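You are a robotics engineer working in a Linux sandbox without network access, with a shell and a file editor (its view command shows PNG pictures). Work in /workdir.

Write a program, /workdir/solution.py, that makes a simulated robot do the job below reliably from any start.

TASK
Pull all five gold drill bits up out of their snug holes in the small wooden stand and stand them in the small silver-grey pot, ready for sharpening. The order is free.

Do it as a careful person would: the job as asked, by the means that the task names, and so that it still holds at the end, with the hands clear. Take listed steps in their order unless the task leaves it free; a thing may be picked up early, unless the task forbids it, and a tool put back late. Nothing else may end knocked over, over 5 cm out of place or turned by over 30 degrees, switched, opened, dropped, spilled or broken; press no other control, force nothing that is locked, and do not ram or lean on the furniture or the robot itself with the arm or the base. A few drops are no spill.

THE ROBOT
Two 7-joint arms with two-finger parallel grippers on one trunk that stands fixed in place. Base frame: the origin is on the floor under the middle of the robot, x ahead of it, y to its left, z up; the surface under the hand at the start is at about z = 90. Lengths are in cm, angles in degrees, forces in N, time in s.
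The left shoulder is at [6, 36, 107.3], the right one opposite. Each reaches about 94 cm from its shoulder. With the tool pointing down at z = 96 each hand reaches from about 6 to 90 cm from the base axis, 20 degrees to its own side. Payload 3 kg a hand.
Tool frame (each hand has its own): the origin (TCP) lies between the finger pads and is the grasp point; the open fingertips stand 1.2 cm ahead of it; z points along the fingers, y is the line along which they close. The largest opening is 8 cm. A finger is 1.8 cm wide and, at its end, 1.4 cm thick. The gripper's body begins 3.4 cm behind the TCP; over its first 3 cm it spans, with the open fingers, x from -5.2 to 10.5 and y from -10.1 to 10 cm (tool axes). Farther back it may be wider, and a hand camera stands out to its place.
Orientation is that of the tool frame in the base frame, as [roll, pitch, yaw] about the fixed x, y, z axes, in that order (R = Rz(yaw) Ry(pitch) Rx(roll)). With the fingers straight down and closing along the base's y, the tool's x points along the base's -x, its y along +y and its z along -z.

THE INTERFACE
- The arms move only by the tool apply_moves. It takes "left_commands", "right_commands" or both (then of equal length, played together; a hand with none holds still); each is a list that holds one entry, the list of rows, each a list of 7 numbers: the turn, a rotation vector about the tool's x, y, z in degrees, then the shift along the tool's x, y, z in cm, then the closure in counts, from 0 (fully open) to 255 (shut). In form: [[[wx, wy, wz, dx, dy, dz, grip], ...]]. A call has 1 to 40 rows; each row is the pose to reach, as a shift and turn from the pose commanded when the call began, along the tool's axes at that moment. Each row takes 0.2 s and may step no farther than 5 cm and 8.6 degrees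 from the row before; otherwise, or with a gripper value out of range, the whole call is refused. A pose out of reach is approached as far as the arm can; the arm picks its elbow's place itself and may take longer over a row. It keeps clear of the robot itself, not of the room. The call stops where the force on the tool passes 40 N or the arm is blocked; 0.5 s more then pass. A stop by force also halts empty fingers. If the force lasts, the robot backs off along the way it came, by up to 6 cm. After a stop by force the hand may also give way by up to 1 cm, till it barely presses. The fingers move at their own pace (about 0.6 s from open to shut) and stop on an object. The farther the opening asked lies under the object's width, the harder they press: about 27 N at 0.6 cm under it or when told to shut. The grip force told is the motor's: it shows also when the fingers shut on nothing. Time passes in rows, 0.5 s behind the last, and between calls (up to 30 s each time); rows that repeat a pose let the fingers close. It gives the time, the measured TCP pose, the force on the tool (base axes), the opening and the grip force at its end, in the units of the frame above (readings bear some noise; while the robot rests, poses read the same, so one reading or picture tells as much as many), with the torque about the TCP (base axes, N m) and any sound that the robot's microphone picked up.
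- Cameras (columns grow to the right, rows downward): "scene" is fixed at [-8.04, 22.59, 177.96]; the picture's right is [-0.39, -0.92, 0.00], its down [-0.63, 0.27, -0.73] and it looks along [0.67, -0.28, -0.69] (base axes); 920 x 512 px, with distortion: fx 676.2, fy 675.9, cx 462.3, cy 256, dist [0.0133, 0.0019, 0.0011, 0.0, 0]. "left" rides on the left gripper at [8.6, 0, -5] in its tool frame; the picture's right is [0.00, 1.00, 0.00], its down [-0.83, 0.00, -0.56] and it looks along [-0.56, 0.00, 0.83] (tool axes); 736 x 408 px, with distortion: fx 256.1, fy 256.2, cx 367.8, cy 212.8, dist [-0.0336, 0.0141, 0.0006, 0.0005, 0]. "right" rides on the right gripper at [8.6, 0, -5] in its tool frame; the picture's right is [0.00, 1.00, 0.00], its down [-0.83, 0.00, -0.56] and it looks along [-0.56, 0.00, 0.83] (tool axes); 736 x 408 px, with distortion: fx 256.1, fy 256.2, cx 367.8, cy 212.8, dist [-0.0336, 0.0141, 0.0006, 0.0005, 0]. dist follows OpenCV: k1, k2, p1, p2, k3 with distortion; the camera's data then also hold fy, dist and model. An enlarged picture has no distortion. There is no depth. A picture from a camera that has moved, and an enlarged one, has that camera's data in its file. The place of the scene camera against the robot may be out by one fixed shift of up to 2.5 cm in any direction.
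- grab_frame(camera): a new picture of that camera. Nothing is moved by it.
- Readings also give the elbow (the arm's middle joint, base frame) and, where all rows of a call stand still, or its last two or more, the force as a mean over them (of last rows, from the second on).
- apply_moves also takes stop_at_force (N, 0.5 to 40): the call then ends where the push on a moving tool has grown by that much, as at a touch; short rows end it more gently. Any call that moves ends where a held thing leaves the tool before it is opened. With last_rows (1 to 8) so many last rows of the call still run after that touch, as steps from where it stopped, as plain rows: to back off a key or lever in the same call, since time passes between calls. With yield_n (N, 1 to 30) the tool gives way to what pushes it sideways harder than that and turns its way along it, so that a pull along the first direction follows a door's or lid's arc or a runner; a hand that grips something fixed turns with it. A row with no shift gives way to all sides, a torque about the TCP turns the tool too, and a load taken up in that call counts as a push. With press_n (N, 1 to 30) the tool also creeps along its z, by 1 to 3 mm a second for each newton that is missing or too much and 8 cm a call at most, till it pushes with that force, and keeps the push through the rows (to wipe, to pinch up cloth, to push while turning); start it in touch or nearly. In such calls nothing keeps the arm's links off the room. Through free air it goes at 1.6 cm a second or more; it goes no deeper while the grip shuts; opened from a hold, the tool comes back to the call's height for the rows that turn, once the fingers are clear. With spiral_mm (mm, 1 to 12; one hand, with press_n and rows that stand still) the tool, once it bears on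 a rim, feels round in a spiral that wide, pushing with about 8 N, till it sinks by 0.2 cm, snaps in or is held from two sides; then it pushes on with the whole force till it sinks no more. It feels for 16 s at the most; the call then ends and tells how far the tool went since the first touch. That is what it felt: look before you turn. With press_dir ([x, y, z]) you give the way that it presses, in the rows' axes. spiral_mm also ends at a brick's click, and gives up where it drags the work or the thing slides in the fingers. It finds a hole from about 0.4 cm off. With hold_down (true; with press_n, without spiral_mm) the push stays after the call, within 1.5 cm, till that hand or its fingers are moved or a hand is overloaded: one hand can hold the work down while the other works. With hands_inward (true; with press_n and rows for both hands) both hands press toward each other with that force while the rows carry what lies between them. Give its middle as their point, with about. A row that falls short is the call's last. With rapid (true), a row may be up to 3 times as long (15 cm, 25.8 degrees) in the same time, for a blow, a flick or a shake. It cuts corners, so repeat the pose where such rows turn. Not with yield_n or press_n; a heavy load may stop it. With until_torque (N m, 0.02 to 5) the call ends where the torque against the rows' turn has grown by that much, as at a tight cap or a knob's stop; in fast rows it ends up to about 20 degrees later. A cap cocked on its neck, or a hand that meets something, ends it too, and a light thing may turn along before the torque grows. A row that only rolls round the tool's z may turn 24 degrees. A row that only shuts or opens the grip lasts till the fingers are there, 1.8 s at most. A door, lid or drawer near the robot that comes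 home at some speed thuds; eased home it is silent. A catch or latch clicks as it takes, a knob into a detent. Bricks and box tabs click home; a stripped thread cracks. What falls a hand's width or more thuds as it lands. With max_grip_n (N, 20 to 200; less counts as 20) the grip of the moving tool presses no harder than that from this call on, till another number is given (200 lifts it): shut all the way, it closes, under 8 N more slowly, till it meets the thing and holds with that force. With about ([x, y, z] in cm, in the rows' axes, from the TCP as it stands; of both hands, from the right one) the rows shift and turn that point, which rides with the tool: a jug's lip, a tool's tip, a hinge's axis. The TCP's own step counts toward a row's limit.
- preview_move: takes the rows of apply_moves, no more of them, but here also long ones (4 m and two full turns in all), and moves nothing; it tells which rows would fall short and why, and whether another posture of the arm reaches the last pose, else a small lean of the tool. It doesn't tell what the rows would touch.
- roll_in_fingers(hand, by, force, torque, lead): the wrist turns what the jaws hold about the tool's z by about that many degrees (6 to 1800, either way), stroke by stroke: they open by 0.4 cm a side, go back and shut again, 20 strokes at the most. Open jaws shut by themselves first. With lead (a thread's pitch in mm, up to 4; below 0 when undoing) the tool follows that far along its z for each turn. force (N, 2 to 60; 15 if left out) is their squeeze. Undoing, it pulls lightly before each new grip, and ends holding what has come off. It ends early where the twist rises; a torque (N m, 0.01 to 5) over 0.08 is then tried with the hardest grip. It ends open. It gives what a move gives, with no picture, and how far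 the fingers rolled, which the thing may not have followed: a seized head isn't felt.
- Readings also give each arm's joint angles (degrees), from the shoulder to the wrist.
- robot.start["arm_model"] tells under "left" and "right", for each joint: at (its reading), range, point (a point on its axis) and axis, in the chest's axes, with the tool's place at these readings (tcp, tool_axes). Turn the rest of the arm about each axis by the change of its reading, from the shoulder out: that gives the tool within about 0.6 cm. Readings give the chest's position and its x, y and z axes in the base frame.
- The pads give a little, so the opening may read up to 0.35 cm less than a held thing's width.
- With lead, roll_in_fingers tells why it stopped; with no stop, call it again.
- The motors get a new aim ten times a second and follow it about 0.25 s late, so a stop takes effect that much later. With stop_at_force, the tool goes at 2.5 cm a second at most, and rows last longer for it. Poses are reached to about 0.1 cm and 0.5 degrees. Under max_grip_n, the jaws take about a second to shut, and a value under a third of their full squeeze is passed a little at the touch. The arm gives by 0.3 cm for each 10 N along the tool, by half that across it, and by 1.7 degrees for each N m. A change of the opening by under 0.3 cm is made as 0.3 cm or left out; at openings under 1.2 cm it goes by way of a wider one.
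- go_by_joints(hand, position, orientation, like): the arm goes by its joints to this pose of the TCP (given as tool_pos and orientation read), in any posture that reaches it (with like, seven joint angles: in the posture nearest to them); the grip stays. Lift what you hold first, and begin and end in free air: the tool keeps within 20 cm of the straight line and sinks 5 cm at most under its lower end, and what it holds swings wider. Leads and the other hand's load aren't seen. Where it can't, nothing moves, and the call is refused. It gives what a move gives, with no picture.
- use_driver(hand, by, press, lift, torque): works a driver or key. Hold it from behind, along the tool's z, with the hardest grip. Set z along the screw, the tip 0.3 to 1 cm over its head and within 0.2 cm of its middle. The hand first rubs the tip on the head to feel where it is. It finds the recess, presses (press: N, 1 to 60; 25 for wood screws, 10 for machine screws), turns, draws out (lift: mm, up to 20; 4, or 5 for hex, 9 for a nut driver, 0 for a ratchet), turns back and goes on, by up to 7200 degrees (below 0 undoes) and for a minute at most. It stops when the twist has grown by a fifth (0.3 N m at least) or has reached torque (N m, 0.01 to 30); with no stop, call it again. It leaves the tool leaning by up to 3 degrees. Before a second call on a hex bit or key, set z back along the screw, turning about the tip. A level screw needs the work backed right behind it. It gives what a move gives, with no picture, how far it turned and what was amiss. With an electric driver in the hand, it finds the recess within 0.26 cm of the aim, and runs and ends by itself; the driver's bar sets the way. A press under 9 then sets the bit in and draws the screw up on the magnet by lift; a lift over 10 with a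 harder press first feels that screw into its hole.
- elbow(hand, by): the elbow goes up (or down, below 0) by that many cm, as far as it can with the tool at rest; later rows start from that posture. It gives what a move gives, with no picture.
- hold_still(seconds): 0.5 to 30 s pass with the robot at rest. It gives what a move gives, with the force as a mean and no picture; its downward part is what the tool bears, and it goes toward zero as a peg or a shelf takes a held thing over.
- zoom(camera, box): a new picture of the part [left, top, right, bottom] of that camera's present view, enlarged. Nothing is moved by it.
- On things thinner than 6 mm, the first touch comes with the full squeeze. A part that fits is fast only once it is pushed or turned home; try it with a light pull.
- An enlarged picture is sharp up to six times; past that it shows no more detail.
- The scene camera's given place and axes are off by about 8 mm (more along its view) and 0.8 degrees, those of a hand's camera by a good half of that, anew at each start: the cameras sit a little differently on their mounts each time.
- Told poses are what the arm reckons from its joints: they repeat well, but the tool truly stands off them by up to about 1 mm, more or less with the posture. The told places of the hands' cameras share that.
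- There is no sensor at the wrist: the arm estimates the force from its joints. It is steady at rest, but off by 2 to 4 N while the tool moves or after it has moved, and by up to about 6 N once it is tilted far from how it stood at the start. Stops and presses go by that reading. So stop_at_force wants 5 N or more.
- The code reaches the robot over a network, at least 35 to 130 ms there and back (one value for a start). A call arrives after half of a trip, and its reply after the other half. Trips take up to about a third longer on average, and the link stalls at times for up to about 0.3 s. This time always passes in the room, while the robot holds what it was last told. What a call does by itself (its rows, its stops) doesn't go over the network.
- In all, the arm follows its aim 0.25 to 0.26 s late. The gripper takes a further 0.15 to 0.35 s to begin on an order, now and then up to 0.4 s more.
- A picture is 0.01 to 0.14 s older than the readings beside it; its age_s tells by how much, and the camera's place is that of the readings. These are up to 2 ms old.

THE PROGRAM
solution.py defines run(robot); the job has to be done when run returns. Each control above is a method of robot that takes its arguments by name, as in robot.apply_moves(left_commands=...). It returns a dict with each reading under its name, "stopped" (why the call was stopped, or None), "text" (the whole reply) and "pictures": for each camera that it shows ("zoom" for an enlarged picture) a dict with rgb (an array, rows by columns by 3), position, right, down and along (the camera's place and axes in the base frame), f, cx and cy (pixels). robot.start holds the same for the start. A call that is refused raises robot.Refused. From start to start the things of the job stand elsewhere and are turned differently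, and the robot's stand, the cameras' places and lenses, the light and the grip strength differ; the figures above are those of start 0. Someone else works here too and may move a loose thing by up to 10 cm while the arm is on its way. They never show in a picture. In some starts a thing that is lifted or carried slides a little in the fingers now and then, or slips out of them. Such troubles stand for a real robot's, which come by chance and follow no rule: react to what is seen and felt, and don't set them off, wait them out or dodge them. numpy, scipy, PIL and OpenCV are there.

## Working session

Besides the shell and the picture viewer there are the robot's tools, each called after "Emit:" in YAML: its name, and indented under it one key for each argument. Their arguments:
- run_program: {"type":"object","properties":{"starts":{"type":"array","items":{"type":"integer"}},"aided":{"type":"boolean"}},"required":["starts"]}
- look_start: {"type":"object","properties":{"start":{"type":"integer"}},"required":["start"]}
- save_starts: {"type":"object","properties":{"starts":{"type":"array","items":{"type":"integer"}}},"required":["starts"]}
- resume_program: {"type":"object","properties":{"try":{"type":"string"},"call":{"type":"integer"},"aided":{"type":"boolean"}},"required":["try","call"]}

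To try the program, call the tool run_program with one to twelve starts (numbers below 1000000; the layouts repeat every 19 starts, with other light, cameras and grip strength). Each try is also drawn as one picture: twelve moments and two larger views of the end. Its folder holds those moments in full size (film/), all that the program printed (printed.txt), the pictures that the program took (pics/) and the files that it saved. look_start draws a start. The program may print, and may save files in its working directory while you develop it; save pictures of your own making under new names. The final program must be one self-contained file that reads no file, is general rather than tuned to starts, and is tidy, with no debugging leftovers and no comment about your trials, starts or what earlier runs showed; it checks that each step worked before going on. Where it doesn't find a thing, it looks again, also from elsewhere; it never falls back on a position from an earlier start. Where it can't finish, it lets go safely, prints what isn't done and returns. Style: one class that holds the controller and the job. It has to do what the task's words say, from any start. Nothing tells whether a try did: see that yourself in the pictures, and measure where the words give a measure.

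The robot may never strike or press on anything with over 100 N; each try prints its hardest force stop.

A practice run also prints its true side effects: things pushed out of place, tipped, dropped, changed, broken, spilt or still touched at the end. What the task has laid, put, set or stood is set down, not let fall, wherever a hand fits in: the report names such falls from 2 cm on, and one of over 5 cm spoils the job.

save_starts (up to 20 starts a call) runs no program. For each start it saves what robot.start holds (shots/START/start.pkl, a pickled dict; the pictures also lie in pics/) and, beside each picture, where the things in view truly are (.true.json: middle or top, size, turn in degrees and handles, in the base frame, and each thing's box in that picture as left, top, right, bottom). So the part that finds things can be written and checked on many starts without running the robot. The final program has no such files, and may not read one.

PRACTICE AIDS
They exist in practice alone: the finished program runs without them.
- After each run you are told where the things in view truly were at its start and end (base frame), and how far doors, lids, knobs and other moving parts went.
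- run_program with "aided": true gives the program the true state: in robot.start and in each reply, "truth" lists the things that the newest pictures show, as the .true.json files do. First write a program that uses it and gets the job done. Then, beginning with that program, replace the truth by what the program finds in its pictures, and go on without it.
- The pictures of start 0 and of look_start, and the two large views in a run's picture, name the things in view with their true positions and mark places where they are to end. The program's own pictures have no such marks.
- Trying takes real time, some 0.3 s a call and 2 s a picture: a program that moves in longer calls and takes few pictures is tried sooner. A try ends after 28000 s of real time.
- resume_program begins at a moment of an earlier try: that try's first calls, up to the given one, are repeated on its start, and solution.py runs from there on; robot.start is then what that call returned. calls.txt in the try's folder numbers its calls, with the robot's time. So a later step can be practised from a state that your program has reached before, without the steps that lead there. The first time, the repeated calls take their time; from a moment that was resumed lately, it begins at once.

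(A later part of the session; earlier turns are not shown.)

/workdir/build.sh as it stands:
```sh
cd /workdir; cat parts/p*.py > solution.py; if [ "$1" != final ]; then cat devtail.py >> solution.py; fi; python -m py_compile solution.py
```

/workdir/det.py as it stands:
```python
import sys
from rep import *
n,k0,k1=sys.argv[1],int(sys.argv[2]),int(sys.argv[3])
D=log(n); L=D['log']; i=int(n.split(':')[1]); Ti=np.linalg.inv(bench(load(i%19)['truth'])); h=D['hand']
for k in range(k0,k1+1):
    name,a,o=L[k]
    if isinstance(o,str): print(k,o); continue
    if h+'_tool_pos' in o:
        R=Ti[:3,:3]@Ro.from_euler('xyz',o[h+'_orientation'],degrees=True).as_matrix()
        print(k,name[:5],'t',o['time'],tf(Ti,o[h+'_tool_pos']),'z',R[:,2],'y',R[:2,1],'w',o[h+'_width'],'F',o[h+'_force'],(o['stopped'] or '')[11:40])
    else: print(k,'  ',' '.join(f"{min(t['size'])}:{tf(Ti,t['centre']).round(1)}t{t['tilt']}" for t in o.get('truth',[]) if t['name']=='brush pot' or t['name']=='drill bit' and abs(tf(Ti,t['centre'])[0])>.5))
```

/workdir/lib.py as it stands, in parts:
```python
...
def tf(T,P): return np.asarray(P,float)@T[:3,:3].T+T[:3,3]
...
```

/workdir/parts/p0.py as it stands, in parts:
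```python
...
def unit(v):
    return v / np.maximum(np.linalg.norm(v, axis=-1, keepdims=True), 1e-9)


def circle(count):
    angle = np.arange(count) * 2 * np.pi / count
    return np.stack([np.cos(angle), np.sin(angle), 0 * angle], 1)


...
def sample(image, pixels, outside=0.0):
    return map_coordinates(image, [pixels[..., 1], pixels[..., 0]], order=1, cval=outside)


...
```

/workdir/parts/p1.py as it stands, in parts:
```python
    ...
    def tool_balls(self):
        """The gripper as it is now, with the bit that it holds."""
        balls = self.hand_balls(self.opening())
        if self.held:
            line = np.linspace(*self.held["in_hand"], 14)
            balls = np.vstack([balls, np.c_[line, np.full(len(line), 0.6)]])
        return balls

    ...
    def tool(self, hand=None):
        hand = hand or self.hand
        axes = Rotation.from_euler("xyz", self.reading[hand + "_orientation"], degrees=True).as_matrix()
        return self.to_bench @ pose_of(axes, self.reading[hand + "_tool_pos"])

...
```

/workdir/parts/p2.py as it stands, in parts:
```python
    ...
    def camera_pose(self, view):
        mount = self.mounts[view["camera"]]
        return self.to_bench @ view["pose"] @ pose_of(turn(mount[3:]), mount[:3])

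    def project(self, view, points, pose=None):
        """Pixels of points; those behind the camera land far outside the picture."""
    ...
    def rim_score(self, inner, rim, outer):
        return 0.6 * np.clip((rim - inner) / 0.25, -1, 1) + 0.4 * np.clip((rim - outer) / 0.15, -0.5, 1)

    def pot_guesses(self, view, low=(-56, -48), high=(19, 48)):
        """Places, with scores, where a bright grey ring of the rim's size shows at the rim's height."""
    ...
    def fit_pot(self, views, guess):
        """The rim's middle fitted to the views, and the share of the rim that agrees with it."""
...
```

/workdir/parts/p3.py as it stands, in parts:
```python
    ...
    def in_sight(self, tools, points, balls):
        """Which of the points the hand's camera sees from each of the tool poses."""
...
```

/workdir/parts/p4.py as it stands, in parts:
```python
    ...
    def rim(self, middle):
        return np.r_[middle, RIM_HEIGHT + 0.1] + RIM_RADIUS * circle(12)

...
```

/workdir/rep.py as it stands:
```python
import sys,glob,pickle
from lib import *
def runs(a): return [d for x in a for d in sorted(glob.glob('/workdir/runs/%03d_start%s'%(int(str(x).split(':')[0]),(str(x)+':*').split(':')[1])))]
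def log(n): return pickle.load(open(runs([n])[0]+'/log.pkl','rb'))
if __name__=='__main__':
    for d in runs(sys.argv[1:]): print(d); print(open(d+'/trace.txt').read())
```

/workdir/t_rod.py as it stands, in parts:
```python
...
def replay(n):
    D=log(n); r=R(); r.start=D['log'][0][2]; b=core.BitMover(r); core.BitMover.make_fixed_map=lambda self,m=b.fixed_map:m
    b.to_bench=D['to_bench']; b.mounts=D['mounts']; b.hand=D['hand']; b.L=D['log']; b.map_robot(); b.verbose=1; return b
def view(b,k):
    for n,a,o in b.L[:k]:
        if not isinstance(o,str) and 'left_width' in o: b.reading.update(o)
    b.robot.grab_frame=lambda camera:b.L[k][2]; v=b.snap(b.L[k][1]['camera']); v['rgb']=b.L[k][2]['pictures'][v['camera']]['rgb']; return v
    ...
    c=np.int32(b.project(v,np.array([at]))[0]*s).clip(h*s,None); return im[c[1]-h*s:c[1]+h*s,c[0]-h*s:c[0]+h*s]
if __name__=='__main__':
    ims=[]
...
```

View /tmp/a.png

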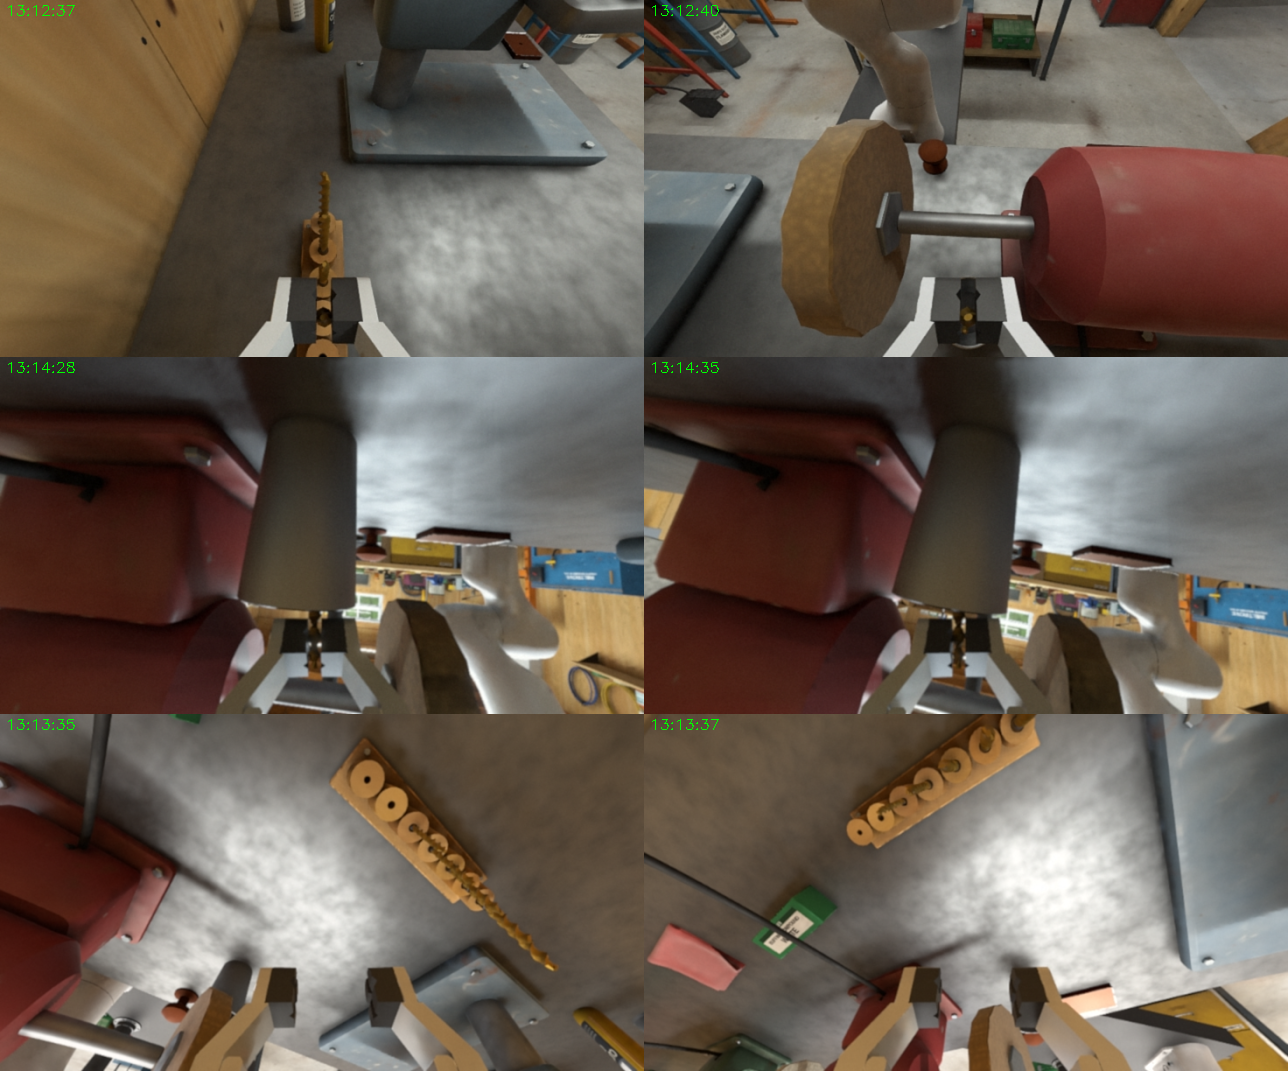

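```bash
cd /workdir && python - <<'EOF'
from rep import *
for n,ks in (('13:15',(166,167,199,211,224)),('13:8',(55,56,62,63,92,135,181,184))):
    D=log(n); print(n,[(k,D['log'][k][2].get('left_width'),D['log'][k][2].get('time')) for k in ks])
EOF
python det.py 13:8 180 186 | cut -c1-130; python det.py 13:15 221 226 | cut -c1-130
cat > solution.py <<'EOF'
import numpy as np
from scipy.spatial.transform import Rotation as Ro
def run(robot):
    o = robot.start
    R = Ro.from_euler("xyz", o["left_orientation"], degrees=True).as_matrix()
    g = int(255 * (1 - o["left_width"] / 8))
    robot.apply_moves(left_commands=[[[0, 0, 0, *(R.T @ [0, 0, -k * 0.5]), g] for k in (1, 2, 3, 4)]])
    o = robot.apply_moves(left_commands=[[[0, 0, 0, 0, 0, 0, 255]] * 3])
    def rel():
        p = robot.grab_frame(camera="left")
        t = min((t for t in p["truth"] if t["name"] == "drill bit"), key=lambda t: np.linalg.norm(np.subtract(t["centre"], o["left_tool_pos"])[:2]))
        print(np.subtract(t["centre"], o["left_tool_pos"]).round(2), o["left_width"], (o["stopped"] or "")[:60])
    rel()
    o = robot.apply_moves(left_commands=[[[0, 0, 0, *(R.T @ [0, 0, k * 0.75]), 255] for k in range(1, 11)]])
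    rel()
EOF
```

```text
13:15 [(166, 0.9, 271.8), (167, 0.72, 274.4), (199, None, None), (211, None, None), (224, 0.72, 351.7)]
13:8 [(55, 0.82, 86.5), (56, 0.66, 89.0), (62, 0.66, 99.3), (63, None, None), (92, 0.62, 155.9), (135, 0.62, 234.7), (181, 0.62, 306.2), (184, None, None)]
180 apply t 300.6 [-27.78  -1.84 114.42] z [-0. -0. -1.] y [-0.98  0.19] w 0.62 F [1.5, 0.6, 0.1] 
181 apply t 306.2 [-27.77  -1.87 103.26] z [ 0.  0. -1.] y [-0.98  0.18] w 0.62 F [0.1, 1.3, 2.8] row 25 (left hand): the force
182    5.8:[-27.7  -3.5  94.3]t0 0.8:[-27.8  -2.   96.4]t1 0.7:[-28.1  -5.1  95.9]t0 0.6:[-26.4  -4.2  95.5]t0
183 apply t 310.3 [-27.77  -1.88 114.48] z [ 0.  0. -1.] y [-0.98  0.18] w 0.62 F [0.9, 1.6, 0.6] 
184    5.8:[-27.7  -3.5  94.3]t0 0.8:[-27.8  -2.1 107.6]t0 0.7:[-28.1  -5.1  95.9]t0 0.6:[-26.4  -4.2  95.5]t0
185 go_by t 313.7 [-22.37   2.89 112.8 ] z [ 0.  0. -1.] y [0.18 0.98] w 0.0 F [3.9, -1.7, 0.1] ft hand): the held thing left
186 apply t 315.3 [-22.38   2.9  112.77] z [ 0.  0. -1.] y [0.18 0.98] w 3.0 F [3.2, -1.6, 0.0] 
221 go_by t 348.1 [-26.98  18.31 123.72] z [ 0.25  0.04 -0.97] y [0.65 0.74] w 0.72 F [0.1, -2.5, -1.1] 
222 go_by t 349.0 [-26.54  16.4  116.25] z [ 0.1   0.03 -0.99] y [0.73 0.68] w 0.72 F [0.3, -0.9, 0.6] 
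223    5.8:[-33.5  12.7  94.3]t0 0.9:[-25.6  16.7 109. ]t8 0.8:[-34.3  13.5  95.9]t26 0.7:[-34.9  13.1  95.7]t19 0.6:[-35.   12.3 
224 go_by t 351.7 [-26.98  16.36 129.63] z [ 0.17  0.02 -0.98] y [0.73 0.66] w 0.72 F [0.6, -1.0, -1.0] 
225 go_by t 353.0 [-33.93  15.97 118.99] z [-0.1  -0.01 -1.  ] y [0.88 0.46] w 0.0 F [0.0, -2.0, -1.2] ft hand): the held thing le
226 apply t 354.6 [-33.89  15.96 119.03] z [-0.1  -0.01 -1.  ] y [0.88 0.46] w 2.99 F [3.4, -1.2, 0.5] 
```

Emit:
resume_program:
  try: "009_start2"
  call: 31
  aided: true

```text
start 2: the program ran to its end; ended at 61 s after 5 calls; force stops 0; side effects: bit is still touched; picture: runs/014_start2/film.png
truly, at the start (base frame, cm): drill bit middle [80.0, 43.0, 97.5], turned -90.0 degrees; brush pot middle [64.9, 56.1, 94.3], turned -154.0 degrees; drill bit middle [80.0, 46.0, 97.1], turned -90.0 degrees; drill bit middle [80.0, 49.0, 96.7], turned -90.0 degrees; drill bit middle [80.0, 52.0, 96.3], turned -90.0 degrees; drill bit middle [80.0, 55.0, 95.9], turned -90.0 degrees; chuck guard middle [47.4, 20.1, 127.3], turned to 0.0 degrees (shut 0.0, open 100.0); drill press chuck middle [50.0, 20.0, 125.9], turned to 0.0 degrees (shut 0.0, open 360.0); drill press quill middle [50.0, 20.0, 136.0], slid to -0.0 (shut -0.1, open 6.2); sisal buffing wheel middle [50.0, 59.0, 106.0], turned to 0.0 degrees (shut 0.0, open 360.0); drill press speed dial middle [55.0, 27.5, 143.0], turned to 0.0 degrees (shut 0.0, open 120.0); tapper slider middle [47.0, -23.0, 115.6], slid to 0.04 (shut 0.0, open 4.1); tapper spindle middle [48.0, -23.0, 115.1], slid to 0.0 (shut 0.0, open 1.2); drilled steel plate middle [34.0, -3.0, 90.5], turned -93.0 degrees; plain steel plate middle [35.0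, 48.0, 90.5], turned -93.0 degrees; door knob middle [33.0, 60.0, 92.4], turned -90.0 degrees
truly, at the end (base frame, cm): drill bit middle [80.0, 43.0, 97.5], turned -90.0 degrees; brush pot middle [64.9, 56.1, 94.3], turned -154.0 degrees; drill bit middle [80.0, 46.0, 97.1], turned -90.0 degrees; drill bit middle [80.0, 49.0, 96.7], turned -90.0 degrees; drill bit middle [80.0, 52.0, 100.9], turned -89.0 degrees; drill bit middle [66.4, 55.4, 95.6], turned -148.0 degrees; chuck guard middle [47.4, 20.1, 127.3], turned to 0.0 degrees (shut 0.0, open 100.0); drill press chuck middle [50.0, 20.0, 125.9], turned to 0.0 degrees (shut 0.0, open 360.0); drill press quill middle [50.0, 20.0, 136.0], slid to -0.0 (shut -0.1, open 6.2); sisal buffing wheel middle [50.0, 59.0, 106.0], turned to 0.0 degrees (shut 0.0, open 360.0); compound box middle [75.0, 82.0, 92.0], turned -82.0 degrees; tapper slider middle [47.0, -23.0, 115.6], slid to 0.04 (shut 0.0, open 4.1); tapper spindle middle [48.0, -23.0, 115.1], slid to 0.0 (shut 0.0, open 1.2); drilled steel plate middle [34.0, -3.0, 90.5], turned -93.0 degrees; drill press speed dial middle [55.0, 27.5, 143.0], turned to 0.0 degrees (shut 0.0, open 120.0); tapper crank middle [48.0, -27.5, 120.0], turned to 0.0 degrees (shut 0.0, open 360.0)
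truly, parts that move: chuck guard turns from 0 (shut) to 100 (open) degrees: 0 at the start, 0 to 0 on the way, 0 at the end; drill press chuck turns from 0 (shut) to 360 (open) degrees: 0 at the start, 0 to 0 on the way, 0 at the end; drill press quill slides from -1 (shut) to 62 (open) mm: -0 at the start, -0 to -0 on the way, -0 at the end; sisal buffing wheel turns from 0 (shut) to 360 (open) degrees: 0 at the start, 0 to 0 on the way, 0 at the end; drill press speed dial turns from 0 (shut) to 120 (open) degrees: 0 at the start, 0 to 0 on the way, 0 at the end; tapper slider slides from 0 (shut) to 41 (open) mm: 0.4 at the start, 0.4 to 0.4 on the way, 0.4 at the end; tapper spindle slides from 0 (shut) to 12 (open) mm: 0 at the start, 0 to 0 on the way, 0 at the end; tapper crank turns from 0 (shut) to 360 (open) degrees: 0 at the start, 0 to 0 on the way, 0 at the end
[ 0.05  0.05 -2.2 ] 0.7 
[-0.03  0.06 -5.2 ] 0.6
```

Emit:
resume_program:
  try: "013_start13"
  call: 27
  aided: true

```text
start 13: the program ran to its end; ended at 61 s after 5 calls; force stops 0; side effects: none; picture: runs/015_start13/film.png
truly, at the start (base frame, cm): drill bit middle [75.7, 58.7, 97.5], turned -45.0 degrees; brush pot middle [42.4, 43.8, 94.3], turned -82.0 degrees; drill bit middle [73.5, 60.8, 97.1], turned -45.0 degrees; drill bit middle [71.4, 62.9, 96.7], turned -45.0 degrees; drill bit middle [69.3, 65.1, 96.3], turned -45.0 degrees; drill bit middle [67.2, 67.2, 95.9], turned -45.0 degrees; sisal buffing wheel middle [43.1, 48.8, 106.0], turned to 0.0 degrees (shut 0.0, open 360.0); chuck guard middle [68.8, 19.4, 127.3], turned to 0.0 degrees (shut 0.0, open 100.0); drill press chuck middle [70.7, 21.2, 125.9], turned to 0.0 degrees (shut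 0.0, open 360.0); door knob middle [30.4, 37.5, 92.4], turned -45.0 degrees; plain steel plate middle [40.3, 30.4, 90.5], turned -48.0 degrees; drilled steel plate middle [75.7, -6.4, 90.5], turned -48.0 degrees
truly, at the end (base frame, cm): drill bit middle [75.7, 58.7, 97.5], turned -45.0 degrees; brush pot middle [42.4, 43.8, 94.3], turned -82.0 degrees; drill bit middle [73.5, 60.8, 97.1], turned -45.0 degrees; drill bit middle [71.4, 62.9, 96.7], turned -45.0 degrees; drill bit middle [69.3, 65.1, 96.3], turned -45.0 degrees; drill bit middle [67.2, 67.2, 96.0], turned -50.0 degrees; chuck guard middle [68.8, 19.4, 127.3], turned to 0.0 degrees (shut 0.0, open 100.0); sisal buffing wheel middle [43.1, 48.8, 106.0], turned to 0.0 degrees (shut 0.0, open 360.0); drill press chuck middle [70.7, 21.2, 125.9], turned to 0.0 degrees (shut 0.0, open 360.0); drilled steel plate middle [75.7, -6.4, 90.5], turned -48.0 degrees
truly, parts that move: sisal buffing wheel turns from 0 (shut) to 360 (open) degrees: 0 at the start, 0 to 0 on the way, 0 at the end; chuck guard turns from 0 (shut) to 100 (open) degrees: 0 at the start, 0 to 0 on the way, 0 at the end; drill press chuck turns from 0 (shut) to 360 (open) degrees: 0 at the start, 0 to 0 on the way, 0 at the end
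[ 0.06  0.   -2.55] 0.59 
[ 0.15 -0.12 -7.84] 0.0 stopped in row 8 (left hand): the held thing left the tool;
```

```bash
cd /workdir && sh build.sh && head -12 t_stand.py && cat > t_rim.py <<'EOF'
from t_rod import *
from rep import runs
import multiprocessing as mp
def one(d):
    n='%d:%s'%(int(d.split('/')[-1][:3]),d.split('start')[1]); b=replay(n); b.verbose=0; out=[]; rng=np.random.default_rng(0)
    pot=[tf(b.to_bench,t['centre'])[:2] for t in b.L[0][2]['truth'] if t['name']=='brush pot']
    if not pot: return []
    pot=pot[0]
    for k,(name,a,o) in enumerate(b.L):
        if name!='grab_frame' or a['camera']=='scene' or k<12: continue
        if any(t['name']=='brush pot' and t['tilt']>3 for t in o['truth']): continue
        v=view(b,k); eye=b.camera_pose(v)[:3,3]-np.r_[pot,98.42]
        vis=b.in_sight(b.tool()[None],np.r_[pot,98.52]+2.9*core.circle(24),b.tool_balls()).mean()
        if vis<.1 or np.linalg.norm(eye)>36: continue
        m,s=b.fit_pot([v],pot+rng.normal(0,.12,2)); f=0
        for w in core.circle(8)[:,:2]:
            near=pot+w*rng.uniform(1.3,3); m2,s2=b.fit_pot([v],near)
            if np.linalg.norm(m2-near)<.6: f=max(f,s2)
        sc,g=b.pot_guesses(v,pot-5,pot+5)[0]
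        out.append((int(n.split(':')[0]),int(n.split(':')[1]),k,vis,core.unit(eye)[2],s,np.linalg.norm(m-pot),f,sc,np.linalg.norm(g-pot),np.linalg.norm(eye)))
    return out
if __name__=='__main__':
    with mp.Pool(4) as p: R_=np.array(sum(p.map(one,runs(sys.argv[1:])),[]))
    np.save('/tmp/rim.npy',R_)
    for e0,e1 in((-1,.25),(.25,.45),(.45,.65),(.65,1.01)):
        for v0,v1 in((.1,.4),(.4,.55),(.55,.75),(.75,1.01)):
            r=R_[(R_[:,4]>e0)&(R_[:,4]<=e1)&(R_[:,3]>v0)&(R_[:,3]<=v1)]
            if len(r): print('el',e0,'vis',v0,'n',len(r),'share',np.percentile(r[:,5],[0,5,50]),'err',np.percentile(r[:,6],[50,95,100]),'false',np.percentile(r[:,7],[50,95,100]),'score',np.percentile(r[:,8],[0,50]),'guess off',(r[:,9]>.6).sum())
EOF
nproc; time OMP_NUM_THREADS=1 python t_rim.py 9 11 13
```

```text
import sys,time,types,glob
from lib import load,bench,tf,np
src=''.join(open(f).read() for f in sorted(glob.glob('/workdir/parts/p*.py'))); core=types.ModuleType('core'); exec(compile(src,'core','exec'),core.__dict__)
class R: pass
def mk(i):
    r=R(); r.start=load(i); return core.BitMover(r),r.start
if __name__=='__main__':
    fm=None
    for i in map(int,sys.argv[1:]) if len(sys.argv)>1 else range(38):
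        t=time.time(); b,s=mk(i); t1=time.time(); core.BitMover.make_fixed_map=lambda self,m=b.fixed_map:m
        T=bench(s['truth']); L=[]; b.trace=lambda *a:L.append(a)
        v=b.spot_stand(b.first_views.values()); 
2
el -1 vis 0.75 n 36 share [0.12 0.12 0.28] err [0.94 1.28 1.37] false [0.23 0.3  0.32] score [0.24 0.33] guess off 36
el 0.25 vis 0.55 n 3 share [0.27 0.3  0.58] err [0.5  0.55 0.56] false [0.17 0.26 0.27] score [0.34 0.51] guess off 1
el 0.25 vis 0.75 n 21 share [0.28 0.32 0.75] err [0.32 0.61 0.98] false [0.23 0.28 0.32] score [0.32 0.68] guess off 3
el 0.45 vis 0.1 n 1 share [0.48 0.48 0.48] err [0.57 0.57 0.57] false [0.2 0.2 0.2] score [0.41 0.41] guess off 0
el 0.45 vis 0.4 n 3 share [0.5 0.5 0.5] err [0.46 0.48 0.48] false [0.13 0.15 0.15] score [0.37 0.37] guess off 0
el 0.45 vis 0.55 n 26 share [0.35 0.38 0.47] err [0.41 0.63 0.73] false [0.25 0.31 0.38] score [0.34 0.45] guess off 2
el 0.45 vis 0.75 n 53 share [0.38 0.41 0.75] err [0.32 0.6  0.68] false [0.22 0.28 0.35] score [0.33 0.69] guess off 5
el 0.65 vis 0.1 n 12 share [0.2  0.23 0.31] err [0.3  0.65 0.79] false [0.25 0.38 0.4 ] score [0.21 0.34] guess off 8
el 0.65 vis 0.4 n 10 share [0.42 0.42 0.47] err [0.31 0.4  0.45] false [0.22 0.34 0.37] score [0.33 0.41] guess off 0
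el 0.65 vis 0.55 n 52 share [0.37 0.46 0.57] err [0.15 0.27 0.63] false [0.25 0.35 0.38] score [0.34 0.47] guess off 2
el 0.65 vis 0.75 n 362 share [0.32 0.45 0.8 ] err [0.14 0.36 0.73] false [0.2  0.28 0.37] score [0.3 0.6] guess off 4
real	0m39.730s
user	1m7.982s
sys	0m1.598s
```

```bash
cd /workdir && cat > t_rim.py <<'EOF'
from t_rod import *
from rep import runs
import multiprocessing as mp
def match(b,v,m,seen):
    ways=core.circle(36)[seen]
    inner,rim,outer=(core.sample(v['light'],b.project(v,np.r_[m,98.42]+ways*(2.9+k))) for k in(-.45,0,.45))
    grey=core.sample(v['warmth'],b.project(v,np.r_[m,98.42]+ways*2.9))<.22
    return (b.rim_score(inner,rim,outer)*grey).mean(), (np.clip(np.minimum(rim-inner,rim-outer+.03)/.1,0,1)*grey).mean()
def one(d):
    n='%d:%s'%(int(d.split('/')[-1][:3]),d.split('start')[1]); b=replay(n); b.verbose=0; out=[]; rng=np.random.default_rng(0)
    pot=[tf(b.to_bench,t['centre'])[:2] for t in b.L[0][2]['truth'] if t['name']=='brush pot']
    if not pot: return []
    pot=pot[0]
    for k,(name,a,o) in enumerate(b.L):
        if name!='grab_frame' or a['camera']=='scene' or k<12: continue
        if any(t['name']=='brush pot' and t['tilt']>3 for t in o['truth']): continue
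        v=view(b,k); eye=b.camera_pose(v)[:3,3]-np.r_[pot,98.42]
        see=lambda m:b.in_sight(b.tool()[None],np.r_[m,98.52]+2.9*core.circle(36),b.tool_balls())[0]
        vis=see(pot).mean()
        if vis<.3 or np.linalg.norm(eye)>36: continue
        m,s=b.fit_pot([v],pot+rng.normal(0,.12,2)); f=np.zeros(3); t=np.r_[match(b,v,m,see(pot)),s/vis]
        for w in core.circle(8)[:,:2]:
            near=pot+w*rng.uniform(1.3,5); m2,s2=b.fit_pot([v],near); se=see(near)
            if np.linalg.norm(m2-near)<.7 and se.mean()>.45: f=np.maximum(f,np.r_[match(b,v,m2,se),s2/se.mean()])
        out.append((int(n.split(':')[0]),int(n.split(':')[1]),k,vis,core.unit(eye)[2],*t,*f))
    return out
if __name__=='__main__':
    with mp.Pool(2) as p: R_=np.array(sum(p.map(one,runs(sys.argv[1:])),[]))
    np.save('/tmp/rim.npy',R_)
    for e0,e1 in((.45,.65),(.65,1.01)):
        for v0,v1 in((.3,.45),(.45,.75),(.75,1.01)):
            r=R_[(R_[:,4]>e0)&(R_[:,4]<=e1)&(R_[:,3]>v0)&(R_[:,3]<=v1)]
            if len(r): print('el',e0,'vis',v0,'n',len(r),*['| %s %s'%(np.percentile(r[:,5+j],[0,3]),np.percentile(r[:,8+j],[90,100])) for j in range(3)])
EOF
OMP_NUM_THREADS=1 python t_rim.py 9 11 13
```

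```text
el 0.45 vis 0.3 n 1 | [0.8 0.8] [0.02 0.02] | [0.68 0.68] [0.1 0.1] | [1.24 1.24] [0.23 0.23]
el 0.45 vis 0.45 n 30 | [0.39 0.4 ] [0.2  0.26] | [0.25 0.29] [0.2  0.26] | [0.48 0.51] [0.5  0.63]
el 0.45 vis 0.75 n 52 | [0.24 0.4 ] [0.22 0.26] | [0.09 0.29] [0.18 0.31] | [0.38 0.43] [0.32 0.51]
el 0.65 vis 0.3 n 13 | [0.23 0.25] [0.18 0.22] | [0.   0.01] [0.21 0.29] | [0.82 0.84] [0.48 0.53]
el 0.65 vis 0.45 n 52 | [0.15 0.28] [0.2  0.23] | [0.11 0.16] [0.23 0.3 ] | [0.6  0.63] [0.47 0.67]
el 0.65 vis 0.75 n 368 | [0.22 0.35] [0.19 0.33] | [0.04 0.11] [0.19 0.29] | [0.32 0.45] [0.31 0.6 ]
```

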